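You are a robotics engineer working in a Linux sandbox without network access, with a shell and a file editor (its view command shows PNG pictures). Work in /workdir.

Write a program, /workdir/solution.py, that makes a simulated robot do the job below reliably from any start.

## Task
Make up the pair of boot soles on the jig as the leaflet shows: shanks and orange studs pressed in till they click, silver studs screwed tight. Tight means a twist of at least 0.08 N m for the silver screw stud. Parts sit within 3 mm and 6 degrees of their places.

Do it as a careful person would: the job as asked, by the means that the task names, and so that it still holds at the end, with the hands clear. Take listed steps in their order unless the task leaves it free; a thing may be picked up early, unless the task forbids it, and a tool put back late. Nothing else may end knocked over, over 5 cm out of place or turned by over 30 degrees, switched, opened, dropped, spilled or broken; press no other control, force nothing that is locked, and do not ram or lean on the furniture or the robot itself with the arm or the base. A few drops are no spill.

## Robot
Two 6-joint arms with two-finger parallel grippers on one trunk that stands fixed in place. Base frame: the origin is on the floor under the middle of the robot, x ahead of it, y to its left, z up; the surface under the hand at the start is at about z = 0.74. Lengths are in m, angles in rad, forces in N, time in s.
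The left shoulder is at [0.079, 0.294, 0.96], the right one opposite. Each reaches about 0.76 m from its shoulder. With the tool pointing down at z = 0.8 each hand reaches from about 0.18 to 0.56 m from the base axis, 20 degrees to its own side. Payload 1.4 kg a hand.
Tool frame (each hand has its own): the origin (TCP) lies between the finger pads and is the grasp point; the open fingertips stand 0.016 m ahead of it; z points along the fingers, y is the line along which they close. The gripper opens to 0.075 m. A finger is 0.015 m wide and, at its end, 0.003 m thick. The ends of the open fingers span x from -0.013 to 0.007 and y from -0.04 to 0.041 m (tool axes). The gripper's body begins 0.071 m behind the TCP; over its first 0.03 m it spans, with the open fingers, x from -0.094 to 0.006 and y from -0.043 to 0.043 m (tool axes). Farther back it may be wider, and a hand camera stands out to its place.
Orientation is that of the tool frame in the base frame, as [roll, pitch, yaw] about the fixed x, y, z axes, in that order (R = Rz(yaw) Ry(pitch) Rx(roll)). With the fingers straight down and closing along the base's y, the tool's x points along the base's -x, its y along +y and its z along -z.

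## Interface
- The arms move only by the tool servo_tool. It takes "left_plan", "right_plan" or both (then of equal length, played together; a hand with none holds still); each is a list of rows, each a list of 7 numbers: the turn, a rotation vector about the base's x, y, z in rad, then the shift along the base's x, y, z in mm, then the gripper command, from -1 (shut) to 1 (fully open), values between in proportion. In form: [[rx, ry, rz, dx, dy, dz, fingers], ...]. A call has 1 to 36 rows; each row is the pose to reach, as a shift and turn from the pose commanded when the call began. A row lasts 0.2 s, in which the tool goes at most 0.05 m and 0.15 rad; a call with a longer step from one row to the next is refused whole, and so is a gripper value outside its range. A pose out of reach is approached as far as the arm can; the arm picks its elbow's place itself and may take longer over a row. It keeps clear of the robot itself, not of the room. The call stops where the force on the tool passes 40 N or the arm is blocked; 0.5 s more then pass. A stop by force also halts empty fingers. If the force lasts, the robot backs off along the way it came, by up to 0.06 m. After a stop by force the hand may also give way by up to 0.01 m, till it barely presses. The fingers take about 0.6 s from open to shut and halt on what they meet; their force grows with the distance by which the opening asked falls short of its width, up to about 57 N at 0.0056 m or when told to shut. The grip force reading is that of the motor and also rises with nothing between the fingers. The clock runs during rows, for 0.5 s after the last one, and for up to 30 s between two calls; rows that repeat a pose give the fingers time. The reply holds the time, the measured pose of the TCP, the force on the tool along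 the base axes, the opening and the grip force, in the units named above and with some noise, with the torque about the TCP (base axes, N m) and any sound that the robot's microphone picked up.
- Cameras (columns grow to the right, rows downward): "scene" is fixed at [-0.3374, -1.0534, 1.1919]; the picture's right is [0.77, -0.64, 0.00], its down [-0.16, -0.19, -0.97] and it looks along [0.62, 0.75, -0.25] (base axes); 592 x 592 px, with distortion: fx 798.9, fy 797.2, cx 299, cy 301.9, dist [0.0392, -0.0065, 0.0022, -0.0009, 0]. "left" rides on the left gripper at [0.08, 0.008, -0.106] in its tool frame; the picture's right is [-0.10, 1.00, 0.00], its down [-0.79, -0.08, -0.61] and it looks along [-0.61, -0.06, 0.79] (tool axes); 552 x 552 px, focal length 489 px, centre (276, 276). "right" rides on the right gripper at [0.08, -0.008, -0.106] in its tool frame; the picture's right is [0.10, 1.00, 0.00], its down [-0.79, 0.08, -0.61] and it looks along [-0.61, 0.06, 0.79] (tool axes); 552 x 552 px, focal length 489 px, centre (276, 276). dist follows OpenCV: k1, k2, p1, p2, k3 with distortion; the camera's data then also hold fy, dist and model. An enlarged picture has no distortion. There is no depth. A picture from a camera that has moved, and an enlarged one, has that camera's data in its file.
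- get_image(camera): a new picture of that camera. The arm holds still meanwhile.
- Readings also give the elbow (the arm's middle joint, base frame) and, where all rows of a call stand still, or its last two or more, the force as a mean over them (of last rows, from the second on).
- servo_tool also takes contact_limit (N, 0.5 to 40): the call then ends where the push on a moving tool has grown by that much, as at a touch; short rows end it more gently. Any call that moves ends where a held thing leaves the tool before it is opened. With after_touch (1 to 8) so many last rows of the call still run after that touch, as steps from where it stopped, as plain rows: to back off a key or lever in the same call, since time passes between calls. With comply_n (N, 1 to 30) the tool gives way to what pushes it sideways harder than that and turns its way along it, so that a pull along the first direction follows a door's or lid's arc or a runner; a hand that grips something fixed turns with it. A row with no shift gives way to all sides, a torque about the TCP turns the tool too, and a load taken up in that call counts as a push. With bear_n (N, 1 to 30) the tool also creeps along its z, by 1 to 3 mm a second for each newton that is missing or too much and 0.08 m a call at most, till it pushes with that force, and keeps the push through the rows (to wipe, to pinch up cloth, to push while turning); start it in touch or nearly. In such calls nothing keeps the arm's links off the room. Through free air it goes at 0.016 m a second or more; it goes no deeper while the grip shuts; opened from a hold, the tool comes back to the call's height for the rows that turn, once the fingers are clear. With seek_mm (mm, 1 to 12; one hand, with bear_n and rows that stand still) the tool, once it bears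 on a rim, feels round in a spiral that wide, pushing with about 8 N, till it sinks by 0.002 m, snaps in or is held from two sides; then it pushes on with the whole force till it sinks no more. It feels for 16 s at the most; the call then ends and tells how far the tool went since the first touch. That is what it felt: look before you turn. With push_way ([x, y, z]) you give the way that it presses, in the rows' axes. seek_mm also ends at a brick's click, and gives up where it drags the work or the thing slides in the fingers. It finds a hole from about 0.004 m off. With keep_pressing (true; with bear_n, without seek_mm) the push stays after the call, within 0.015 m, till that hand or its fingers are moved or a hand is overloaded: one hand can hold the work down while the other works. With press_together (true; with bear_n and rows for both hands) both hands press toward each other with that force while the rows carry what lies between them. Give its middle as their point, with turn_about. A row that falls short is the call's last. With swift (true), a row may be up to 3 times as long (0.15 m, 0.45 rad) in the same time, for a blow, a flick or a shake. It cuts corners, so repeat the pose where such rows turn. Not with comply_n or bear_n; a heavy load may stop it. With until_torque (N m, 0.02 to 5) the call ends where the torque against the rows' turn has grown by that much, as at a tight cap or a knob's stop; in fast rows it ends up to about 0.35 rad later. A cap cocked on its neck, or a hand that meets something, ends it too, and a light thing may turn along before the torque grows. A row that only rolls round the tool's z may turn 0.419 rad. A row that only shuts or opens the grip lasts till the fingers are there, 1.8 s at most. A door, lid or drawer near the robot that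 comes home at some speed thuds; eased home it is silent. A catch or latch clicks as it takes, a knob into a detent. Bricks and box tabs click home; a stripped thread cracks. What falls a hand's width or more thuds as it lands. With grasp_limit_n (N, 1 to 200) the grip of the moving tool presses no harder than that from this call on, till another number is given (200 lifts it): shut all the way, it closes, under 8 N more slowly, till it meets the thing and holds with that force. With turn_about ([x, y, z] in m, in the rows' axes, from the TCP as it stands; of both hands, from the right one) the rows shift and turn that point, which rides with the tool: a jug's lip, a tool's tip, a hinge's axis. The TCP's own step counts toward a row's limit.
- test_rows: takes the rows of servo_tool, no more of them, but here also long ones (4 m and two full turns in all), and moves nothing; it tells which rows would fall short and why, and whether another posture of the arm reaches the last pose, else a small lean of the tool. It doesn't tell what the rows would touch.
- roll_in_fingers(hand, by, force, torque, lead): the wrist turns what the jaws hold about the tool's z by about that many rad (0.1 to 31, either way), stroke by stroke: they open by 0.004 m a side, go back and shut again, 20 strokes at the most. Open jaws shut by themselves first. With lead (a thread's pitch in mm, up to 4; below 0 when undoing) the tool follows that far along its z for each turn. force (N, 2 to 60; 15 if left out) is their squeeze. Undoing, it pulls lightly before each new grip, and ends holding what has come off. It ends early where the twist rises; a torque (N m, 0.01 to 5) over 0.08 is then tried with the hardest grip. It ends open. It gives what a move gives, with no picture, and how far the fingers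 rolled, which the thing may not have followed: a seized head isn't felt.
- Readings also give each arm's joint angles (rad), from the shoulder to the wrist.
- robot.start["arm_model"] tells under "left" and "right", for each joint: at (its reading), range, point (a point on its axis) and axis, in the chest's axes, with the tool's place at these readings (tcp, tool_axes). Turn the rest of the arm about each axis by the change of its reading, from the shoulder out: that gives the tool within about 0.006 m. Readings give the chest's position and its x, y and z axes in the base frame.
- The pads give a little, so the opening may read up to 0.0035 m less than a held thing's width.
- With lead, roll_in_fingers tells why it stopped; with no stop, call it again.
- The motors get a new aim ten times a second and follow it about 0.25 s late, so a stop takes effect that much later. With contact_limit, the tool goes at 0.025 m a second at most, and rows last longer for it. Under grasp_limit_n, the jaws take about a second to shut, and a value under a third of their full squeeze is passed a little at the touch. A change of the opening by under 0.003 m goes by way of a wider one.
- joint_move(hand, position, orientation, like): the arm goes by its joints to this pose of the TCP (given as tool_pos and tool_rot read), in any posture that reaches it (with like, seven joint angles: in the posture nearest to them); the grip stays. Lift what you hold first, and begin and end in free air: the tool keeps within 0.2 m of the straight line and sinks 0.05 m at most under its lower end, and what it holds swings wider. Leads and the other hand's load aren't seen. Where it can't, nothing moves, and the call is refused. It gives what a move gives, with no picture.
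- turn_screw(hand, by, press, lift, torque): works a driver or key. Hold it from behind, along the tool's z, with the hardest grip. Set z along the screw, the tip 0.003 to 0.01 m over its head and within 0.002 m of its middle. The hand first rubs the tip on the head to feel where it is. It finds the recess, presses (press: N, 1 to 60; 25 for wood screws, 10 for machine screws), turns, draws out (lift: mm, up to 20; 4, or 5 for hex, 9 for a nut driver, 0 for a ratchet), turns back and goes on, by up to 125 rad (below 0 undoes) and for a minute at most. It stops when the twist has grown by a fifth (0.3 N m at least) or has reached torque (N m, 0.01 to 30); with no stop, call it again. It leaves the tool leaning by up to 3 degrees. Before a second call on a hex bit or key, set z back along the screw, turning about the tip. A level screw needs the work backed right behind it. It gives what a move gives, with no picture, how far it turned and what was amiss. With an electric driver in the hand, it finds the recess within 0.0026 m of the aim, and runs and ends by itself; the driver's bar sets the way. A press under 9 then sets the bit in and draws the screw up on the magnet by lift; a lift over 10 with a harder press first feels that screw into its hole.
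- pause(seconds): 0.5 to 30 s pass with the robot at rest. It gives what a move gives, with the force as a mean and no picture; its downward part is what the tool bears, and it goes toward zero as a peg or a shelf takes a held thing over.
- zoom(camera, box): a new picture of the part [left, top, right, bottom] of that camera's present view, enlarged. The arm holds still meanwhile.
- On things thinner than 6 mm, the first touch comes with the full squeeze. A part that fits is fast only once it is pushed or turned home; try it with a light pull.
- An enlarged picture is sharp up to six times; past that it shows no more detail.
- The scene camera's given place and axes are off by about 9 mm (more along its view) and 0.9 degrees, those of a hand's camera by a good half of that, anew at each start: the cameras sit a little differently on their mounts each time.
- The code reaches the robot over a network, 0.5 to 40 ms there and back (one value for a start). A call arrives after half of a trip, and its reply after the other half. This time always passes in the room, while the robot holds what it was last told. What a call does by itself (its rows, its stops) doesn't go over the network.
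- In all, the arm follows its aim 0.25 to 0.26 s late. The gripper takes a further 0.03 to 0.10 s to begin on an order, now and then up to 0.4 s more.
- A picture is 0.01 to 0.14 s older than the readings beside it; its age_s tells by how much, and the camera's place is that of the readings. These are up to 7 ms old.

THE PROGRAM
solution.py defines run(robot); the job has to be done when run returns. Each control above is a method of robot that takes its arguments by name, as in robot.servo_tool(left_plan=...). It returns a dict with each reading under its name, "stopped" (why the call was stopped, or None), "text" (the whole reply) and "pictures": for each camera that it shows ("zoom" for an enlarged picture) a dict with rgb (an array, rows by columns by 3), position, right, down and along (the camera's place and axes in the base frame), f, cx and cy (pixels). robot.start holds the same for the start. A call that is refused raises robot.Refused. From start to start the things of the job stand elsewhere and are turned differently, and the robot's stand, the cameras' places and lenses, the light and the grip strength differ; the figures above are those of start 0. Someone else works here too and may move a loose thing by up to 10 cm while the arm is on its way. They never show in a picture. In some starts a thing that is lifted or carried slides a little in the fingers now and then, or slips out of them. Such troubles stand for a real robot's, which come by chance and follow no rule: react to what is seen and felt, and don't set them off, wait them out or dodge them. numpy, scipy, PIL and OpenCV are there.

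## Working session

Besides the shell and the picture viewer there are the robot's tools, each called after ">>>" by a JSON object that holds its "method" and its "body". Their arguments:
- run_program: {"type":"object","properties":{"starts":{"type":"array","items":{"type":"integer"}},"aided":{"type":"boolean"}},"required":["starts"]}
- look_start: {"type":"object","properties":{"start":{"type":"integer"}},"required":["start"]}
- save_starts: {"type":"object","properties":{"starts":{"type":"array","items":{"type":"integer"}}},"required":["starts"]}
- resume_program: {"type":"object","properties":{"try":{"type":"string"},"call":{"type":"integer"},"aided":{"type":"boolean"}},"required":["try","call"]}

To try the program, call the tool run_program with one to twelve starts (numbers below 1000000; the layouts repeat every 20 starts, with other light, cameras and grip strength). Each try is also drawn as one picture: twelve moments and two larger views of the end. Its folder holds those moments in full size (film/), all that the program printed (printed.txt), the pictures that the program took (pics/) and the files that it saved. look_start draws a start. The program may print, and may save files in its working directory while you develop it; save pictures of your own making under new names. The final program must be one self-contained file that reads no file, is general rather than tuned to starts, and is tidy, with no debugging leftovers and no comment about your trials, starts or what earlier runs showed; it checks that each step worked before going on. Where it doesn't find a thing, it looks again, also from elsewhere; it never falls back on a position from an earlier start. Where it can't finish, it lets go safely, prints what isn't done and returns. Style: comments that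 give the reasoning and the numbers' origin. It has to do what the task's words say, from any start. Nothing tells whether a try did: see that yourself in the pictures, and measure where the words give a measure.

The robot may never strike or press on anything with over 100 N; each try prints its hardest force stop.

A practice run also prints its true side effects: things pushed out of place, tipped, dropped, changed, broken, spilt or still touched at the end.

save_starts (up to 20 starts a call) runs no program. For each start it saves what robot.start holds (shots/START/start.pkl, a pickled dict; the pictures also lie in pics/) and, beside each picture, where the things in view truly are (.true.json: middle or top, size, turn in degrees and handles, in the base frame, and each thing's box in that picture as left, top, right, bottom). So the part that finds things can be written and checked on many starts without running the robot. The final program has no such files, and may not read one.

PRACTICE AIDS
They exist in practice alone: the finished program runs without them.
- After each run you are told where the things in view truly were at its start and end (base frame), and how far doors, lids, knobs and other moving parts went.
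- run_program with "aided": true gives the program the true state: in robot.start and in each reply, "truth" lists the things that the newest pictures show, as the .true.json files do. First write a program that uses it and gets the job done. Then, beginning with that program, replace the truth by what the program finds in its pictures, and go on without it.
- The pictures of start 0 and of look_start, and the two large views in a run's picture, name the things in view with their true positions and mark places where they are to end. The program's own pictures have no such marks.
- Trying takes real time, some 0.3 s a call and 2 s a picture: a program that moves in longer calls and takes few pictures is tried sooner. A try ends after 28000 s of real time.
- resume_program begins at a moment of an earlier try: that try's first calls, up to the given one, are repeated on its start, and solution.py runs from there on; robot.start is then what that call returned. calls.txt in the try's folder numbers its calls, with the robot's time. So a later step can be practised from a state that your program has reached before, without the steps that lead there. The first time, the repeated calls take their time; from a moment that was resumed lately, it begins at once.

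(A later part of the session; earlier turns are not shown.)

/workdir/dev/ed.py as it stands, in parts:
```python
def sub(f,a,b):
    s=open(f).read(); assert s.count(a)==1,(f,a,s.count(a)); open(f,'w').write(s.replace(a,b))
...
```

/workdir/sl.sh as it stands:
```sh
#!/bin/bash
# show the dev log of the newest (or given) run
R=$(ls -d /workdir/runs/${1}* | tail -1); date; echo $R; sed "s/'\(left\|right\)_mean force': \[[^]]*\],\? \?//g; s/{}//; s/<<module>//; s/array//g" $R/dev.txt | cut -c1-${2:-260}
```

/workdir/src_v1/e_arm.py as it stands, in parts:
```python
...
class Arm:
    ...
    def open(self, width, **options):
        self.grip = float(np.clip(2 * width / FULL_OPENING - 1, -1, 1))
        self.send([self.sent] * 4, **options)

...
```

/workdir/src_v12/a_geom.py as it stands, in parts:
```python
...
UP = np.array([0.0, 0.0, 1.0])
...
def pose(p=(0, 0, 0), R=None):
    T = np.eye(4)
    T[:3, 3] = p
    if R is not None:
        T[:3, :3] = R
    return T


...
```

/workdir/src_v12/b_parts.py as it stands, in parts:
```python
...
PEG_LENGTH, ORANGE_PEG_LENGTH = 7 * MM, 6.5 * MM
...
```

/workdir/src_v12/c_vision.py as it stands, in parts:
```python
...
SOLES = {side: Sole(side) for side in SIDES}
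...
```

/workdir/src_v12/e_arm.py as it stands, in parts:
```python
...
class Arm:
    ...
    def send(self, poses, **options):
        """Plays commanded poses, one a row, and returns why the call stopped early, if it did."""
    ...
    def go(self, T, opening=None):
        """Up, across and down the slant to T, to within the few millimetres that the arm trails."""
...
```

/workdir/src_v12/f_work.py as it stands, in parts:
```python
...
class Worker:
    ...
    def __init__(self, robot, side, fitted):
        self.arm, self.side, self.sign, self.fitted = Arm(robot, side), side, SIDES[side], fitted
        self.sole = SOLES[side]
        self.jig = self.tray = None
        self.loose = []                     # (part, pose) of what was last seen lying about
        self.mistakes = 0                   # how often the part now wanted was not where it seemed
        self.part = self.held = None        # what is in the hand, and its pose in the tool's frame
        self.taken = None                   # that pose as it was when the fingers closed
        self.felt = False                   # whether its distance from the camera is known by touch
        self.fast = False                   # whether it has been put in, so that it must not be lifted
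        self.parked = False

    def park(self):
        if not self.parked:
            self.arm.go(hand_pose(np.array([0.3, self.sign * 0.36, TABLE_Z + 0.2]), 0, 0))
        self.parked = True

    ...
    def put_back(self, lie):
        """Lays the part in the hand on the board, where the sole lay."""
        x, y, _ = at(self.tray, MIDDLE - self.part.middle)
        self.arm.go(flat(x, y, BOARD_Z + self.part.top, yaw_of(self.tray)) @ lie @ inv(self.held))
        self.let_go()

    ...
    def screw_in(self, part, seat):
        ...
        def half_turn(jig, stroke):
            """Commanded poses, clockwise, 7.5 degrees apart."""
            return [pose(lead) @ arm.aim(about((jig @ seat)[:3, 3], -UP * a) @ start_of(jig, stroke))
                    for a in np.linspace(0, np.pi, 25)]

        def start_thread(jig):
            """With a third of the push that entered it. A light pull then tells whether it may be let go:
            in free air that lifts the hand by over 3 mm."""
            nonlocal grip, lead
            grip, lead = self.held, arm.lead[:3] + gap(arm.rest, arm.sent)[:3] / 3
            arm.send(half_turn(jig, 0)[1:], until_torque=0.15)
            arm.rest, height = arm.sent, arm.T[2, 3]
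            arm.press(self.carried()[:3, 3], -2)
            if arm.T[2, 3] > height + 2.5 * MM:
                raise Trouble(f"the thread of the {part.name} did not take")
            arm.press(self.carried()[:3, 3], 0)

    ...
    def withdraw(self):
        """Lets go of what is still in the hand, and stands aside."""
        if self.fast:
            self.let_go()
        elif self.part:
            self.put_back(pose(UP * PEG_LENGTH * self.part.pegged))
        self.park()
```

```bash
cd /workdir && cat src/e_arm.py && cat dev/ed.py
```

```text
def camera_pose(picture):
    return pose(picture["position"], squared(np.array([picture[k] for k in ("right", "down", "along")]).T))


class Arm:
    """One arm with its camera. `read` is the tool's pose as the motors tell it, T as it truly is."""

    # What the readings do not show, and how large it may be: an offset in each joint, the droop
    # of the three pitch joints at full reach, and a lean of the whole arm.
    ERROR_SPREAD = np.array([1.5, 1.5, 1.5, 2, 2.5, 2.5, 1, 1, 1, 1, 1.5]) * DEG
    # The first joint has some 3 mm of play and the others stick. Coming down at this slant, always
    # outward and round the same way, leaves every joint in the same state at each arrival.
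    SLANT = 0.3
    STIFFNESS = np.array([80, 80, 80, 13, 11, 11])      # N m per rad: torque readings over the joints' lag
    TRAVEL_Z = TABLE_Z + 0.085      # of the TCP: fingers and load clear the pins by 25 mm or more

    def __init__(self, robot, side):
        start = robot.start
        self.robot, self.side, self.sign = robot, side, SIDES[side]
        chest = pose(start["chest position"], squared(np.transpose(start["chest axes"])))
        self.joints = Joints(start["arm_model"][side], chest)
        self.errors = np.zeros(len(self.ERROR_SPREAD))
        self.note(start)
        self.sent = self.rest = self.read
        self.grip, self.clicked = 1.0, False
        self.lead = np.zeros(6)     # by how much a command must lead the tool at the foot of the slant
        self.mount = inv(self.read) @ camera_pose(start["pictures"][side])

    def note(self, reply):
        self.reply = reply
        self.opening = reply[self.side + "_grip_width"]
        self.read = pose(reply[self.side + "_tool_pos"],
                         Rotation.from_euler("xyz", reply[self.side + "_tool_rot"]).as_matrix())
        self.q = self.joints.solve(self.read, np.array(reply[self.side + "_joint angles"])[Joints.USED], False)

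    @property
    def T(self):
        return self.truly(self.q, self.errors)

    def truly(self, q, errors):
        lever = -self.joints.forward(q)[1][2, 1:4] / 0.4
        T = self.joints.place(q + errors[:6] + np.r_[0, errors[6:9] * lever, 0, 0])
        return about(self.joints.points[0], [*errors[9:], 0]) @ T

    def angles(self, T):
        """The joint readings at which the tool truly has this pose, or comes nearest to it."""
        q = self.joints.solve(T, self.joints.home)
        for _ in range(2):
            q = self.joints.solve(nudged(T, gap(self.truly(q, self.errors), self.joints.place(q))), q)
        return q

    def aim(self, T):
        return self.joints.place(self.angles(T))

    def reaches(self, T):
        """With 6 mm to spare, for what the next picture may add."""
        T = pose(self.outward(T) * 6 * MM) @ T
        miss = gap(self.truly(self.angles(T), self.errors), T)
        return norm(miss[:3]) < 0.5 * MM and norm(miss[3:]) < 0.4 * DEG

    def bearing(self, T):
        """The heading from the shoulder to a pose."""
        x, y, _ = T[:3, 3] - self.joints.points[0]
        return np.arctan2(y, x)

    def outward(self, T):
        return rot(UP * self.bearing(T))[:, 0]

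    def over(self, T, height):
        """The pose on the slanted way down to T."""
        return pose(rot(UP * self.bearing(T)) @ [-self.SLANT, self.sign * self.SLANT, 1] * height) @ T

    def send(self, poses, **options):
        """Plays commanded poses, one a row, and returns why the call stopped early, if it did."""
        for first in range(0, len(poses), 36):
            part = poses[first:first + 36]
            steps = [gap(self.sent, T) for T in part]
            rows = [[float(x) for x in (*s[3:], *s[:3] / MM, self.grip)] for s in steps]
            try:
                self.note(self.robot.servo_tool(**{self.side + "_plan": rows}, **options))
            except self.robot.Refused as refusal:
                raise Trouble(f"the {self.side} arm refused a move: {refusal}")
            heard = str(self.reply.get("heard"))        # a part snaps in, and pops when it is pulled out again
            if "snap" in heard or "pop" in heard:
                self.clicked = heard.rfind("snap") > heard.rfind("pop")
            self.sent = part[-1]
            if self.reply["stopped"]:
                self.sent = self.read
                return self.reply["stopped"]

    def play(self, poses):
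        """Ends with two rows at rest, so that the readings hold for the next picture."""
        stopped = self.send(poses + poses[-1:] * 2)
        if stopped:
            raise Trouble(f"the {self.side} arm was stopped: {stopped}")

    @staticmethod
    def rows_for(start, end, pace):
        way = gap(start, end)
        return int(max(norm(way[:3]) / pace, norm(way[3:]) / 0.125)) + 1

    def line(self, start, end, pace):
        """Commanded poses along a straight line, all within reach."""
        n, poses, q = self.rows_for(start, end, pace), [], self.joints.home
        for t in np.arange(1, n) / n:
            q = self.joints.solve(nudged(start, gap(start, end) * t), q)
            poses.append(self.joints.place(q))
        return poses + [end]

    def swing(self, start, end):
        """Commanded poses on the joints' own way, which never winds the wrist past its stops; kept from sagging."""
        a, b = (self.joints.solve(T, self.joints.home) for T in (start, end))
        floor, fine = min(start[2, 3], end[2, 3]), []
        for q in np.linspace(a, b, 100):
            T = self.joints.place(q)
            fine.append(self.joints.place(self.joints.solve(raised(T, max(0, floor - T[2, 3])), q)))
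        poses = [start]
        for T, following in zip(fine, fine[1:] + [end]):
            if self.rows_for(poses[-1], following, 45 * MM) > 1:
                poses += self.line(poses[-1], T, 45 * MM)
        return poses[1:] + self.line(poses[-1], end, 45 * MM)

    def go(self, T, opening=None):
        """Up, across and down the slant to T, to within the few millimetres that the arm trails."""
        def high(T):
            return self.aim(raised(T, max(0, self.TRAVEL_Z - T[2, 3])))
        lead, top, poses = self.over(T, 25 * MM), self.T, [self.sent]
        if top[2, 3] < self.TRAVEL_Z:       # slowly at first, while pegs or pins may still be in their holes
            top = raised(top, 22 * MM)
            poses += self.line(poses[-1], self.aim(top), 7 * MM)
        if opening is not None:             # only now, with the fingers clear of what they have let go
            self.send(poses[1:])
            self.set_jaws(opening)
            poses = [self.sent]
        way = gap(top, lead)
        if norm(way[:2]) > 25 * MM or norm(way[3:]) > 15 * DEG:
            poses += self.line(poses[-1], high(top), 25 * MM)
            poses += self.swing(poses[-1], high(lead))
        poses += self.line(poses[-1], self.aim(lead), 25 * MM)
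        self.play(poses[1:] + self.line(poses[-1], self.aim(T), 7 * MM))
        self.lead = gap(self.T, T)

    def land(self, T):
        """Backs off up the slant and comes down it anew, to rest at T, in the air. Returns the miss.

        Small corrections would be lost in the joints' friction or overshoot. A fresh approach with
        a corrected lead comes to rest within about 0.5 mm, and 1 mm in height."""
        poses = [self.sent]
        back = self.over(self.T, max(0, T[2, 3] + 12 * MM - self.T[2, 3]))
        for stop, pace in ((back, 12), (self.over(T, 17 * MM), 12), (self.over(T, 6 * MM), 7), (T, 3)):
            poses += self.line(poses[-1], self.reachable(nudged(self.aim(stop), self.lead)), pace * MM)
        self.rest = poses[-1]
        self.play(poses[1:])
        miss = gap(self.T, T)
        self.lead = self.lead + 0.6 * miss
        return miss[:3]

    def settle(self, T):
        """Lands again and again, until the miss is small."""
        for _ in range(4):
            x, y, z = self.land(T)
            if np.hypot(x, y) < 1.3 * MM and abs(z) < 1 * MM:
                return

    def reachable(self, command):
        return self.joints.place(self.joints.solve(command, self.q))

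    def creep(self, T):
        """Straight to a pose close by. The command keeps the lead that it has over the tool."""
        self.rest = self.reachable(nudged(self.sent, gap(self.T, T)))
        self.play(self.line(self.sent, self.rest, 3 * MM))

    def loaded(self, point, force):
        """The command that puts this force on a point, beyond what the command `rest` does.

        A command that simply lies lower would send so soft an arm skating outward. Instead each
        joint's command leads by just the torque that the force needs, over its stiffness."""
        torques = self.joints.forward(self.q)[1].T @ np.r_[force, np.cross(point - self.T[:3, 3], force)]
        return self.joints.place(self.joints.solve(self.rest, self.q, False) + torques / self.STIFFNESS)

    def press(self, point, force, stir=0.0):
        """Pushes down at a point. Friction alone can hold a part on a chamfer; a sideways force
        `stir` that goes once round lets it slip in."""
        down, poses = -UP * force, [self.sent]
        ring = list(circle(stir, n=6) @ rot(UP * self.bearing(self.T)).T + down) if stir else []
        for load in [down] + ring + ring[:1] + [down] * bool(stir):
            poses += self.line(poses[-1], self.loaded(point, load), 15 * MM)
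        return self.send(poses[1:] + poses[-1:] * 2)

    def fingertips(self):
        """Their lowest point."""
        tips = at(self.T, [CORNER * [a, 1, 1] + [0, b * self.opening / 2, 0] for a in (1, -1) for b in (1, -1)])
        return tips[np.argmin(tips[:, 2])]

    def twist(self):
        """The torque against a clockwise turn, seen from above."""
        return self.reply[self.side + "_ft_torque"][2]

    def set_jaws(self, width):
        """Takes effect with the next rows."""
        self.grip = float(np.clip(2 * width / FULL_OPENING - 1, -1, 1))

    def jaws(self, width):
        self.set_jaws(width)
        self.send([self.sent] * 3)

    def look(self):
        picture = self.robot.get_image(camera=self.side)["pictures"][self.side]
        view = View(picture, self.T @ self.mount)
        hide_gripper(view, self.T, self.opening)
        return view

    def find_mount(self, view):
        """The camera's pose on the gripper, from the outline of the fingers in its picture."""
        bare, marks = View(view.picture, self.mount), finger_marks(self.opening)
        # The camera may sit 12 mm aside, twice that along its view, and a degree off its drawn place.
        # From a guess over 15 mm too near or too far, the outline would meet only one finger.
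        fits = (Fit(bare, lambda *_: [marks], pose(self.mount[:3, 2] * depth * MM), slack(6, 8, 0.35, 0.35),
                    self.mount[:3, 3], search=48) for depth in (0, -12, 12, -24, 24))
        return next((inv(fit.T) @ self.mount for fit in fits if fit.share > 0.7), None)

    def calibrate(self, sightings):
        """Finds the arm's errors from sightings (thing, its z, joint readings, its pose in the camera's
        frame): a thing lies level, and in one place from wherever it is seen."""
        n, things = len(self.errors), sorted({s[0] for s in sightings})
        spread = np.array([0.8 * MM, 0.8 * MM, 0.4 * MM, 0.2 * DEG, 0.2 * DEG, 0.2 * DEG])
        first = {k: self.truly(q, self.errors) @ self.mount @ seen for k, _, q, seen in sightings}

        def misses(x):
            places = dict(zip(things, x[n:].reshape(-1, 3)))
            return np.concatenate([x[:n] / self.ERROR_SPREAD] + [
                gap(flat(*places[k][:2], z, places[k][2]), self.truly(q, x[:n]) @ self.mount @ seen) / spread
                for k, z, q, seen in sightings])
        x = np.concatenate([self.errors] + [[*first[k][:2, 3], yaw_of(first[k])] for k in things])
        x = least_squares(misses, x, loss="soft_l1", f_scale=3, xtol=1e-4, ftol=1e-4).x
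        self.errors = x[:n]


def sub(f,a,b):
    s=open(f).read(); assert s.count(a)==1,(f,a,s.count(a)); open(f,'w').write(s.replace(a,b))
def cut(f,a,b,new):
    s=open(f).read();i=s.index(a);j=s.index(b,i) if b else len(s);open(f,'w').write(s[:i]+new+s[j:])
A,B,C,D,E,F=['/workdir/src/'+n+'.py' for n in('a_geom','b_parts','c_vision','d_joints','e_arm','f_work')]
```

```bash
cd /workdir && cat > /tmp/e1.py <<'EOF'
exec(open('dev/ed.py').read())
sub(F,"arm.send(half_turn(jig, 0)[1:], until_torque=0.15)","arm.send(half_turn(jig, 0), until_torque=0.15)")
sub(F,"""        self.sole = SOLES[side]
        self.jig = self.tray = None""","""        self.sole, self.home = SOLES[side], self.arm.read
        self.jig = self.tray = None""")
sub(F,'''        """Lets go of what is still in the hand, and stands aside."""''','''        """Lets go of what is still in the hand, and goes back to where it began, well clear of the work."""''')
sub(F,'''            self.put_back(pose(UP * PEG_LENGTH * self.part.pegged))
        self.park()
''','''            self.put_back(pose(UP * PEG_LENGTH * self.part.pegged))
        self.arm.go(self.home)
''')
EOF
python3 /tmp/e1.py && cat src/a_geom.py src/b_parts.py src/d_joints.py && ls runs | tail -15
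```

```text
from itertools import product

import cv2
import numpy as np
from scipy.optimize import least_squares
from scipy.spatial.transform import Rotation

MM = 1e-3
DEG = np.pi / 180
UP = np.array([0.0, 0.0, 1.0])
inv = np.linalg.inv
norm = np.linalg.norm


class Trouble(Exception):
    """A step that did not work; the message says what was seen or felt."""


# ---------------------------------------------------------------- geometry

def rot(v):
    """Rotation matrix of a rotation vector."""
    a = norm(v)
    if a < 1e-12:
        return np.eye(3)
    x, y, z = np.asarray(v) / a
    k = np.array([[0, -z, y], [z, 0, -x], [-y, x, 0]])
    return np.eye(3) + np.sin(a) * k + (1 - np.cos(a)) * k @ k


def rotvec(R):
    return Rotation.from_matrix(R).as_rotvec()


def squared(R):
    """The rotation nearest to a matrix of rounded numbers."""
    u, _, vt = np.linalg.svd(R)
    return u @ vt


def pose(p=(0, 0, 0), R=None):
    T = np.eye(4)
    T[:3, 3] = p
    if R is not None:
        T[:3, :3] = R
    return T


def flat(x, y, z, yaw=0.0):
    """Pose of a thing that lies level."""
    return pose([x, y, z], rot(UP * yaw))


def at(T, P):
    return np.asarray(P) @ T[:3, :3].T + T[:3, 3]


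def raised(T, dz):
    return pose(UP * dz) @ T


def about(point, turn):
    """The motion that turns by a rotation vector about a point."""
    R = rot(turn)
    return pose(point - R @ point, R)


def gap(A, B):
    """The shift and the turn, in base axes, that lead from pose A to pose B."""
    return np.r_[B[:3, 3] - A[:3, 3], rotvec(B[:3, :3] @ A[:3, :3].T)]


def nudged(T, step):
    return pose(T[:3, 3] + step[:3], rot(step[3:]) @ T[:3, :3])


def yaw_of(T):
    return np.arctan2(T[1, 0], T[0, 0])


def heading_of(tool):
    """Where the fingers point, seen from above: square to the line along which they close."""
    return np.arctan2(-tool[0, 1], tool[1, 1])


def lean_of(T):
    return np.arccos(np.clip(T[2, 2], -1, 1))


def wrap(a, period=2 * np.pi):
    return (a + period / 2) % period - period / 2


def circle(r, z=0.0, n=32, centre=(0, 0)):
    """Points round a level circle, anticlockwise from above."""
    a = np.arange(n) * 2 * np.pi / n
    return np.c_[centre[0] + r * np.cos(a), centre[1] + r * np.sin(a), np.full(n, z)]


def along(corners, step, closed=True):
    """Evenly spread points on a polyline, with the line's direction at each."""
    ends = np.roll(corners, -1, 0) if closed else corners[1:]
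    d = ends - corners[:len(ends)]
    length = norm(d, axis=1)
    run = np.r_[0, np.cumsum(length)]
    s = np.arange(step / 2, run[-1], step)
    i = np.searchsorted(run, s) - 1
    return corners[i] + d[i] * ((s - run[i]) / length[i])[:, None], d[i] / length[i, None]


def hand_pose(point, heading, tilt, roll=0.0, held=(0, 0, 0)):
    """Tool pose that brings the tool point `held` to `point`.

    The fingers point down and lean by `tilt` toward `heading`, and close level, across the
    heading. `roll` leans them to the left of the heading."""
    R = rot(UP * heading) @ rot([roll, 0, 0]) @ rot([0, -tilt, 0]) @ np.diag([-1.0, 1, -1])
    return pose(point - R @ np.asarray(held, float), R)


# ---------------------------------------------------------------- the parts
# Sizes were measured in enlarged pictures. A sole's frame has its origin on the top face, at
# the hole for the heel pin, and x toward the toe. The right sole is given; the left mirrors it.

TABLE_Z = 0.7395
BOARD_Z = TABLE_Z + 13 * MM
JIG_Z = TABLE_Z + 12 * MM
SOLE_THICK = 9 * MM
SOLE_X = [-71, -65, -59, -52.5, -46, -27, -18, -1, 9, 27, 36, 46, 56, 66, 76, 85, 95, 104, 114,
          130, 139, 151, 161, 169, 176, 183]
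SOLE_INNER = [11.7, 23.1, 28.2, 31.5, 32, 32, 31, 27.4, 25.5, 22.2, 21.2, 21.5, 24.6, 29, 33.3,
              38.4, 43, 44, 43.8, 43.1, 42, 38.8, 35.2, 30.8, 25.3, 15.4]
SOLE_OUTER = [-11.7, -23.1, -28.2, -31.5, -32, -32, -31, -28.4, -28, -28.4, -28.8, -29.7, -32.4,
              -35.7, -38.5, -41.4, -43.5, -43.9, -43.1, -40.3, -37.7, -32, -25.9, -19.4, -11.6, 1.6]
PIN_HOLES = [(0, 0), (125, 2)]
SHANK_HOLES = [(30, -3), (70, -3)]
ORANGE_HOLES = [(148, 24), (148, -17), (102, 29), (102, -29)]
SILVER_HOLES = [(-43, 19), (-43, -19)]
RING_RADIUS = 9 * MM
HEEL_PIN, TOE_PIN = 24 * MM, 12 * MM        # heights over the jig
PIN_Y = 54 * MM                             # the heel pins stand this far to each side of the jig's middle
PLATE = np.array([[-75, -114.6, 0], [186, -114.6, 0], [186, 114.6, 0], [-75, 114.6, 0]]) * MM      # the jig's top
SIDES = {"left": 1, "right": -1}
MIDDLE = np.array([50, 0, 0]) * MM          # of a sole, and of the jig, in their own frames
BENCH = ((0.25, 0.8), (-0.65, 0.65))        # the part of the bench that the arms can reach


def on_sole(side, xy):
    """Points of the right sole, in mm, in the frame of this side's sole."""
    xy = np.array(xy, float)
    return np.concatenate([xy * [MM, -SIDES[side] * MM], np.zeros(xy.shape[:-1] + (1,))], -1)


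def sole_outline(side):
    """Anticlockwise from above."""
    xy = np.r_[np.c_[SOLE_X, SOLE_OUTER], np.c_[SOLE_X, SOLE_INNER][::-1]]
    return on_sole(side, xy if side == "right" else xy[::-1])


def sole_seat(side):
    """A seated sole in the jig's frame, whose origin is on its top, between the heel pins."""
    return pose([0, SIDES[side] * PIN_Y, SOLE_THICK])


def lathe(profile):
    return np.vstack([circle(r * MM, z * MM) for r, z in profile])


def slab(length, width, height):
    """Corners of a block with rounded ends and a bevelled top: long along x, its underside at z = 0."""
    def ring(radius, z):
        arc = circle(radius, n=24) @ rot(UP * np.pi / 24).T
        return arc + np.sign(arc) * [length / 2 - 4.5, width / 2 - 4.5, 0] + UP * z
    return np.vstack([ring(4.5, 0), ring(4.5, height - 0.6), ring(3.9, height)]) * MM


# Convex bodies, each with its origin in the middle of the face that it rests on.
ORANGE_BODY = lathe([(7.4, 0), (7.4, 7.7), (5.05, 12.9), (4.6, 13.4)])
HEXAGON, HEXAGON_HEIGHT = circle(8.66 * MM, n=6), 9 * MM
SILVER_CONE = lathe([(7, 9), (5.1, 15.4), (4.5, 16)])
SILVER_BODY = np.vstack([HEXAGON, HEXAGON + UP * HEXAGON_HEIGHT, SILVER_CONE])
SHANK_BODY = slab(56, 13.4, 8.6)
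BAR_BODY = slab(132, 18, 10)
PEG_LENGTH, ORANGE_PEG_LENGTH = 7 * MM, 6.5 * MM
THREAD_LENGTH, THREAD_PITCH = 5.8 * MM, 1 * MM      # a silver stud's first 1.2 mm go in without turning

# A finger's outline as its camera sees it, in tool axes with y counted from the pad: the outer
# edge from root to tip, the tip, and the pad's slanted back edge.
FINGER = np.array([[8.0, 19.2, -40], [7.7, 7.5, -10.9], [7.5, 2.6, 17.2], [6.6, 0, 16],
                   [-6.9, 0.2, 16], [-53, 2.3, -40]]) * MM
CORNER = np.array([8.2, 0, 16.5]) * MM      # the fingertips' lowest point when the tool leans forward
FULL_OPENING = 0.075


# ---------------------------------------------------------------- the arms

class Joints:
    """One arm's kinematics, from the model that the robot gives."""

    USED = [0, 1, 3, 4, 5, 6]       # the third of the seven joints is a dummy
    # Straighter than this the elbow gains under 10 mm of reach, and the robot's own solver balks.
    STRAIGHTEST = 0.6

    def __init__(self, model, chest):
        self.home = np.array(model["at"])[self.USED]
        self.low, self.high = (np.array(model["range"])[self.USED] + [0.04, -0.04]).T
        self.low[2] = self.STRAIGHTEST
        self.points = at(chest, model["point"])[self.USED]
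        axes = np.array(model["axis"])[self.USED] @ chest[:3, :3].T
        self.axes = axes / norm(axes, axis=1)[:, None]
        self.tool = chest @ pose(model["tcp"], squared(np.array(model["tool_axes"]).T))

    def forward(self, q):
        """The tool's pose, and how it shifts and turns with each joint."""
        T, axes, points = np.eye(4), [], []
        for axis, point, angle in zip(self.axes, self.points, q - self.home):
            axes.append(T[:3, :3] @ axis)
            points.append(at(T, point))
            T = T @ about(point, axis * angle)
        T = T @ self.tool
        return T, np.vstack([np.cross(axes, T[:3, 3] - points).T, np.transpose(axes)])

    def place(self, q):
        return self.forward(q)[0]

    def solve(self, T, q, limits=True):
        """Joint angles for a pose, starting from q. Out of reach, the lean gives way before the place."""
        weight = np.array([1, 1, 1, 0.1, 0.1, 0.1])
        low, high = (self.low, self.high) if limits else (-np.inf, np.inf)
        for _ in range(40):
            now, J = self.forward(q)
            e, J = weight * gap(now, T), weight[:, None] * J
            step = np.linalg.solve(J.T @ J + 1e-6 * np.eye(6), J.T @ e)
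            free = ~((q <= low) & (step < 0) | (q >= high) & (step > 0))
            step = np.linalg.solve((J * free).T @ (J * free) + 1e-6 * np.eye(6), (J * free).T @ e)
            q = np.clip(q + step * min(1, 0.3 / max(abs(step).max(), 1e-9)), low, high)
            if abs(step).max() < 1e-4:
                break
        return q


042_start109
043_start109
044_start109
045_start110
045_start111
045_start112
045_start113
045_start114
045_start115
045_start116
045_start117
045_start118
045_start119
045_start120
045_start121
```

```bash
cd /workdir && ./sl.sh 045_start120 170 | sed -n 1035,1130p
```

```text
#454 t=781.3  right land<settle<take  (10, ([0.0, -0.0, -0.7])) -> [439.0 -340.5 774.4] F [-1.1, -0.4, -0.1] M [-0.04, 0.05, 0.02] w 0.0326 0.1   1.7s
   LAND lead [1.4 -0.1 -1.5] [-0.3 -0.3 0.2] off [-0.7 -0.0 -0.1] [-0.1 0.1 0.0]
#455 t=782.6  right jaws<take<once  (3, ([0.0, 0.0, 0.0])) -> [440.1 -340.5 774.4] F [-0.9, 0.0, -0.3] M [0.02, -0.02, 0.05] w 0.0142 57.1   2.5s
#456 t=789.6  right go<enter<once  (32, ([27.0, 277.5, 27.1])) -> [468.0 -65.9 802.8] F [-1.6, -0.5, 0.6] M [-0.03, 0.02, 0.01] w 0.0142 57.0   10.2s
#457 pic 146 right ['see_work', 'enter'] 1.2s
   fit measure share 0.93 n 65 x [1.1 -0.0 -0.3 -0.0 -0.0 0.0 -0.2 -0.0 0.0 -0.1] doubt [0.6 0.1 0.6 0.3 0.3 0.4] T [460.6 -64.5 781.0] [-0.2 0.2 120.8]
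   fit see_jig share 0.96 n 118 x [-0.2 -0.7 -0.7 -0.1 0.3 0.0 -0.0 0.4 0.7 -0.2] doubt [0.6 0.9 0.8 0.4 0.5 0.3] T [505.4 18.5 750.6] [0.1 0.2 -0.0]
#458 t=792.1  right land<feel<enter  (9, ([0.8, 5.8, -13.1])) -> [470.9 -58.0 789.5] F [-1.5, -1.5, -0.1] M [-0.07, -0.03, -0.01] w 0.0142 57.0   5.3s
   LAND lead [-0.7 2.0 -2.5] [0.2 0.1 0.6] off [2.8 0.7 -0.3] [0.4 -0.3 0.0]
#459 t=793.2  right press<feel<enter  (3, ([-3.7, -2.2, -6.7])) -> [470.6 -57.9 789.2] F [-1.0, -0.3, 2.0] M [-0.01, 0.06, -0.01] w 0.0142 56.8   4.8s
   PRESS (2,)  moved [-0.2 0.2 -0.3] [-0.2 0.0 0.0]
#460 pic 147 right ['see_work', 'feel'] 1.3s
   fit measure share 0.87 n 62 x [0.7 -0.0 -0.6 0.0 -0.0 -0.0 -0.1 -0.1 0.0 0.0] doubt [0.6 0.1 0.6 0.3 0.3 0.4] T [463.4 -56.5 767.5] [0.0 -0.4 121.5]
   fit see_jig share 0.89 n 101 x [-0.7 0.1 -0.4 -0.0 0.0 0.1 -0.0 0.0 0.6 -0.2] doubt [0.6 0.9 0.7 0.4 0.3 0.2] T [504.8 18.5 750.3] [0.0 0.2 0.1]
   MISS silver stud [[0.2, -3.1, 8.8]] lean [0.3 -0.3 -0.1] held [1.6 -0.1 19.9] tilt 13.6
#461 t=795.9  right land<enter<once  (10, ([4.1, 4.7, 8.2])) -> [471.1 -56.2 791.2] F [-2.1, -1.3, -0.1] M [-0.03, -0.03, 0.02] w 0.0142 57.6   6.2s
   LAND lead [-1.0 2.1 -2.6] [0.0 0.2 0.5] off [0.6 -0.2 0.1] [0.2 -0.2 0.2]
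#462 pic 148 right ['see_work', 'enter'] 1.0s
   fit measure share 0.88 n 63 x [-0.1 0.0 0.2 0.1 -0.0 -0.0 -0.0 -0.0 0.0 0.2] doubt [0.6 0.1 0.6 0.3 0.3 0.4] T [463.3 -54.1 768.6] [0.2 -0.2 121.8]
   fit see_jig share 0.94 n 117 x [-0.6 0.2 0.2 0.0 0.0 0.1 0.0 -0.1 0.9 -0.0] doubt [0.2 0.3 0.3 0.2 0.2 0.1] T [504.2 18.6 750.4] [0.1 0.2 0.2]
#463 t=798.6  right land<enter<once  (10, ([-0.8, -0.1, 0.0])) -> [473.1 -56.1 793.0] F [-1.1, -0.1, 0.2] M [0.01, -0.05, 0.03] w 0.0142 57.2   5.7s
   LAND lead [-2.7 2.9 -3.6] [0.0 0.6 0.4] off [2.8 -1.3 1.8] [0.0 -0.7 0.2]
#464 pic 149 right ['see_work', 'enter'] 1.1s
   fit measure share 0.89 n 63 x [-0.2 0.0 0.1 0.0 -0.0 -0.0 -0.0 -0.1 0.0 0.2] doubt [0.6 0.1 0.6 0.3 0.3 0.4] T [465.4 -54.1 770.3] [-0.5 -0.4 122.0]
   fit see_jig share 0.96 n 122 x [0.9 0.0 -0.0 -0.0 -0.0 -0.3 -0.0 0.2 0.6 -0.1] doubt [0.2 0.3 0.3 0.2 0.2 0.1] T [505.1 18.9 750.4] [0.1 0.2 -0.1]
#465 t=801.0  right land<enter<once  (9, ([-1.3, 0.4, -1.0])) -> [467.7 -57.5 790.8] F [-1.8, -1.5, -0.3] M [-0.03, -0.01, 0.0] w 0.0142 57.2   4.0s
   LAND lead [-0.7 2.9 -3.4] [0.2 0.3 0.4] off [-3.3 -0.0 -0.3] [-0.2 0.6 -0.1]
#466 pic 150 right ['see_work', 'enter'] 1.1s
   fit measure share 0.88 n 63 x [-0.2 -0.0 0.2 0.0 -0.0 0.0 -0.0 -0.1 0.0 0.2] doubt [0.6 0.1 0.6 0.3 0.3 0.4] T [459.7 -55.6 768.3] [0.7 0.6 121.3]
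   fit see_jig share 0.88 n 104 x [0.2 0.1 0.1 0.0 0.0 -0.1 -0.0 0.1 0.7 0.0] doubt [0.2 0.3 0.3 0.2 0.2 0.1] T [505.3 19.1 750.5] [0.1 0.2 -0.2]
#467 t=803.7  right land<enter<once  (10, ([1.8, 1.2, 0.2])) -> [469.3 -55.2 790.8] F [-1.2, -1.7, 1.0] M [-0.01, 0.0, 0.04] w 0.0142 56.8   5.5s
   LAND lead [-0.1 2.3 -3.2] [0.2 0.2 0.5] off [-1.0 1.0 -0.4] [-0.0 0.2 -0.1]
#468 pic 151 right ['see_work', 'enter'] 1.2s
   fit measure share 0.86 n 61 x [-0.2 0.0 0.2 0.0 -0.0 0.0 -0.0 -0.0 0.0 0.2] doubt [0.6 0.1 0.6 0.3 0.3 0.4] T [461.4 -53.2 768.2] [0.5 0.2 121.2]
   fit see_jig share 0.93 n 114 x [-0.0 0.4 0.1 -0.0 -0.0 0.1 -0.0 0.1 0.7 0.1] doubt [0.2 0.3 0.3 0.2 0.2 0.1] T [505.3 19.4 750.5] [0.1 0.1 -0.1]
#469 t=806.5  right press<enter<once  (11, ([-3.6, -2.2, -6.7])) -> [472.2 -53.4 790.1] F [-1.1, -1.6, 1.4] M [0.04, 0.04, 0.0] w 0.0142 57.1   8.7s
   PRESS (2,) {'stir': 1.5} moved [3.4 0.0 -0.8] [0.3 -0.5 -0.3]
#470 pic 152 right ['see_work', 'enter'] 0.9s
   fit see_jig share 0.96 n 123 x [0.2 -1.2 -0.1 -0.0 -0.1 -0.1 -0.0 0.2 0.4 -0.3] doubt [0.2 0.3 0.3 0.2 0.2 0.1] T [505.4 18.3 750.3] [0.1 0.1 -0.2]
   MISS silver stud [[3.7, 1.7, 8.0]] lean [0.3 -0.2 -0.3] held [0.3 0.0 21.9] tilt 13.6
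#471 t=809.2  right land<enter<once  (10, ([5.3, 0.9, 7.0])) -> [470.5 -55.3 791.2] F [-0.6, -0.6, 0.6] M [0.01, 0.03, 0.04] w 0.0142 57.2   4.7s
   LAND lead [-0.0 1.3 -3.1] [0.1 0.1 0.4] off [-0.2 1.7 -0.1] [0.2 0.2 0.1]
#472 pic 153 right ['see_work', 'enter'] 1.1s
   fit measure share 0.90 n 64 x [-0.1 -0.0 0.2 0.0 -0.0 -0.0 -0.0 -0.1 0.0 0.2] doubt [0.6 0.1 0.6 0.3 0.3 0.4] T [462.6 -53.2 768.6] [0.5 -0.1 121.5]
   fit see_jig share 0.94 n 119 x [0.2 -0.6 0.0 0.0 -0.0 0.0 -0.0 0.1 0.8 0.0] doubt [0.2 0.3 0.3 0.2 0.2 0.1] T [505.4 18.8 750.5] [0.1 0.1 -0.1]
#473 t=811.8  right land<enter<once  (10, ([0.8, -1.5, 0.1])) -> [470.9 -57.4 790.1] F [-0.8, -1.6, -1.7] M [-0.03, -0.03, 0.0] w 0.0142 56.8   4.5s
   LAND lead [0.4 1.1 -2.4] [0.1 -0.1 0.4] off [-0.7 0.3 -1.2] [-0.1 0.3 0.1]
#474 pic 154 right ['see_work', 'enter'] 1.0s
   fit measure share 0.90 n 65 x [-0.1 -0.0 0.1 0.0 -0.0 0.0 -0.0 -0.1 0.0 0.2] doubt [0.6 0.1 0.6 0.3 0.3 0.4] T [462.9 -55.4 767.5] [0.5 0.3 121.5]
   fit see_jig share 0.88 n 99 x [-0.2 0.1 0.1 -0.0 -0.0 -0.2 -0.0 0.0 0.4 0.1] doubt [0.2 0.3 0.3 0.2 0.2 0.1] T [505.2 19.1 750.6] [0.1 0.1 -0.3]
#475 t=814.7  right press<enter<once  (11, ([-3.6, -2.2, -6.7])) -> [470.6 -57.3 790.0] F [4.2, 1.3, 1.6] M [0.05, -0.04, 0.03] w 0.0142 56.9   7.3s
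   PRESS (2,) {'stir': 1.5} moved [-0.2 0.2 -0.1] [0.0 -0.0 -0.3]
#476 pic 155 right ['see_work', 'enter'] 1.0s
   fit see_jig share 0.88 n 100 x [-0.5 0.4 0.1 -0.0 -0.0 0.2 -0.0 0.0 0.8 0.1] doubt [0.2 0.3 0.3 0.2 0.2 0.1] T [504.7 19.2 750.7] [0.1 0.1 -0.1]
   MISS silver stud [[0.1, -1.7, 7.6]] lean [-0.1 0.3 -0.2] held [0.3 -0.0 21.9] tilt 13.5
#477 t=817.3  right land<enter<once  (10, ([1.9, 5.4, 7.5])) -> [470.1 -58.0 789.9] F [-1.9, -2.3, -0.7] M [0.09, 0.0, 0.0] w 0.0142 57.0   6.4s
   LAND lead [1.3 3.3 -1.6] [0.2 -0.2 0.7] off [-1.5 -3.6 -1.5] [-0.1 0.1 -0.5]
#478 pic 156 right ['see_work', 'enter'] 1.1s
   fit measure share 0.88 n 63 x [-0.2 -0.0 0.2 0.0 -0.0 -0.0 -0.0 -0.0 0.0 0.2] doubt [0.6 0.1 0.6 0.3 0.3 0.4] T [462.3 -56.0 767.3] [0.3 0.2 120.7]
   fit see_jig share 0.89 n 100 x [-1.1 0.1 0.1 0.0 -0.0 0.4 -0.0 0.0 0.8 -0.1] doubt [0.3 0.3 0.3 0.2 0.2 0.1] T [504.1 18.7 750.7] [0.1 0.1 0.1]
#479 t=820.0  right land<enter<once  (10, ([-0.9, 1.7, 0.9])) -> [470.2 -51.7 793.6] F [-0.7, -0.8, -0.1] M [-0.04, 0.01, 0.05] w 0.0142 56.9   4.8s
   LAND lead [-0.2 2.1 -2.8] [-0.0 0.1 0.6] off [2.6 1.9 2.1] [0.4 -0.6 0.1]
#480 pic 157 right ['see_work', 'enter'] 1.6s
   fit measure share 0.86 n 61 x [-0.0 0.0 0.1 0.0 -0.0 -0.0 -0.0 -0.0 0.0 0.2] doubt [0.6 0.1 0.6 0.3 0.3 0.4] T [462.5 -49.6 770.8] [-0.2 -0.7 121.8]
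   fit see_jig share 0.96 n 135 x [0.5 -0.9 -0.0 0.0 -0.0 -0.2 -0.0 0.4 0.7 -0.4] doubt [0.2 0.3 0.3 0.2 0.2 0.1] T [504.6 18.0 750.6] [0.1 0.1 -0.0]
#481 t=822.4  right land<enter<once  (9, ([-0.4, -2.5, -1.4])) -> [467.3 -54.4 790.5] F [-1.9, -1.9, 0.5] M [0.01, -0.03, 0.05] w 0.0142 56.4   5.3s
   LAND lead [0.5 1.0 -2.3] [0.1 -0.0 0.4] off [-1.2 1.8 -0.8] [-0.2 0.3 0.3]
#482 pic 158 right ['see_work', 'enter'] 1.5s
   fit measure share 0.87 n 62 x [-0.2 -0.0 0.2 0.0 -0.0 -0.0 -0.0 -0.1 0.0 0.2] doubt [0.6 0.1 0.6 0.3 0.3 0.4] T [459.4 -52.6 767.9] [0.4 0.3 121.8]
   fit see_jig share 0.93 n 119 x [0.3 -0.5 -0.0 0.0 0.0 -0.1 -0.0 0.2 0.7 -0.4] doubt [0.2 0.3 0.3 0.2 0.2 0.1] T [504.9 17.6 750.6] [0.1 0.1 -0.1]
#483 t=825.1  right land<enter<once  (10, ([1.3, -0.9, 0.5])) -> [470.2 -55.6 792.4] F [1.0, -0.1, 0.3] M [-0.03, 0.03, 0.01] w 0.0142 57.1   5.6s
   LAND lead [0.1 1.2 -3.0] [0.0 0.0 0.5] off [0.7 -0.3 1.1] [0.1 -0.1 -0.0]
#484 pic 159 right ['see_work', 'enter'] 1.1s
   fit measure share 0.89 n 63 x [-0.2 -0.0 0.2 0.0 -0.0 -0.0 -0.0 -0.0 0.0 0.2] doubt [0.6 0.1 0.6 0.3 0.3 0.4] T [462.4 -53.6 769.8] [0.2 -0.2 121.4]
   fit see_jig share 0.94 n 122 x [-0.4 0.7 0.1 0.0 0.0 0.1 0.0 0.1 0.8 -0.1] doubt [0.2 0.3 0.3 0.2 0.2 0.1] T [504.6 18.2 750.8] [0.1 0.1 -0.0]
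#485 t=828.0  right press<enter<once  (11, ([-3.7, -2.2, -6.7])) -> [472.3 -52.6 790.4] F [-0.6, -0.3, 1.1] M [0.02, -0.01, 0.03] w 0.0142 57.0   10.4s
   PRESS (2,) {'stir': 1.5} moved [3.3 1.5 -2.1] [0.3 -0.4 -0.1]
#486 pic 160 right ['see_work', 'enter'] 1.1s
   fit see_jig share 0.95 n 127 x [-0.1 -1.1 -0.1 -0.0 -0.0 -0.1 -0.0 0.3 0.6 -0.5] doubt [0.2 0.3 0.3 0.2 0.2 0.1] T [504.5 17.2 750.6] [0.1 0.1 -0.1]
   MISS silver stud [[5.5, 2.9, 8.0]] lean [0.4 -0.5 -0.1] held [0.3 0.0 21.9] tilt 13.5
#487 t=830.6  right land<enter<once  (10, ([5.5, -1.5, 6.2])) -> [471.0 -59.2 790.8] F [-1.7, -1.4, 0.8] M [0.01, 0.01, 0.01] w 0.0142 56.8   6.0s
   LAND lead [0.4 0.8 -2.6] [-0.1 -0.1 0.6] off [-0.6 0.5 -0.6] [0.1 0.2 -0.2]
#488 pic 161 right ['see_work', 'enter'] 1.4s
   fit measure share 0.89 n 64 x [-0.2 -0.0 0.2 0.0 -0.0 -0.0 0.0 -0.1 0.0 0.2] doubt [0.6 0.1 0.6 0.3 0.3 0.4] T [463.1 -57.1 768.3] [0.5 -0.1 121.3]
   fit see_jig share 0.91 n 107 x [0.5 -0.9 -0.0 0.0 -0.0 -0.0 -0.0 0.0 0.7 -0.3] doubt [0.2 0.3 0.3 0.2 0.2 0.1] T [505.0 17.3 750.7] [0.2 0.1 -0.0]
#489 t=833.2  right land<enter<once  (10, ([0.8, -1.0, 0.3])) -> [470.9 -58.9 791.7] F [-0.7, -0.5, 0.4] M [0.03, 0.06, 0.01] w 0.0142 56.6   5.0s
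   LAND lead [0.6 -0.2 -2.8] [-0.1 -0.4 0.4] off [-0.4 1.8 0.4] [0.1 0.4 0.4]
#490 pic 162 right ['see_work', 'enter'] 1.2s
   fit measure share 0.89 n 63 x [-0.2 0.0 0.2 -0.0 -0.0 -0.0 -0.0 -0.1 0.0 0.2] doubt [0.6 0.1 0.6 0.3 0.3 0.4] T [462.9 -56.8 769.2] [0.7 -0.0 121.8]
   fit see_jig share 0.92 n 109 x [-0.2 0.4 0.0 -0.0 -0.0 0.2 -0.0 -0.0 0.6 -0.3] doubt [0.2 0.3 0.3 0.2 0.2 0.1] T [504.8 17.5 750.7] [0.1 0.1 0.2]
#491 t=835.9  right land<enter<once  (10, ([0.9, -0.8, -0.2])) -> [471.4 -59.3 791.0] F [-1.7, -0.6, 0.1] M [0.03, 0.02, -0.03] w 0.0142 56.5   6.3s
   LAND lead [0.8 -0.9 -2.6] [-0.1 -0.5 0.3] off [-0.3 1.2 -0.3] [-0.1 0.2 0.1]
#492 pic 163 right ['see_work', 'enter'] 1.5s
   fit measure share 0.86 n 62 x [-0.2 -0.0 0.2 0.0 -0.0 0.0 -0.0 -0.1 0.0 0.2] doubt [0.6 0.1 0.6 0.3 0.3 0.4] T [463.5 -57.3 768.4] [0.3 0.1 121.8]
   fit see_jig share 0.91 n 106 x [0.1 -0.1 -0.0 -0.0 -0.0 0.0 -0.0 0.0 0.6 -0.3] doubt [0.2 0.3 0.3 0.2 0.2 0.1] T [504.9 17.3 750.7] [0.1 0.0 0.2]
#493 t=838.5  right land<enter<once  (10, ([0.6, -0.7, 0.2])) -> [472.8 -60.2 792.1] F [-1.5, -0.8, 0.9] M [0.02, 0.03, 0.04] w 0.0142 57.3   7.3s
```

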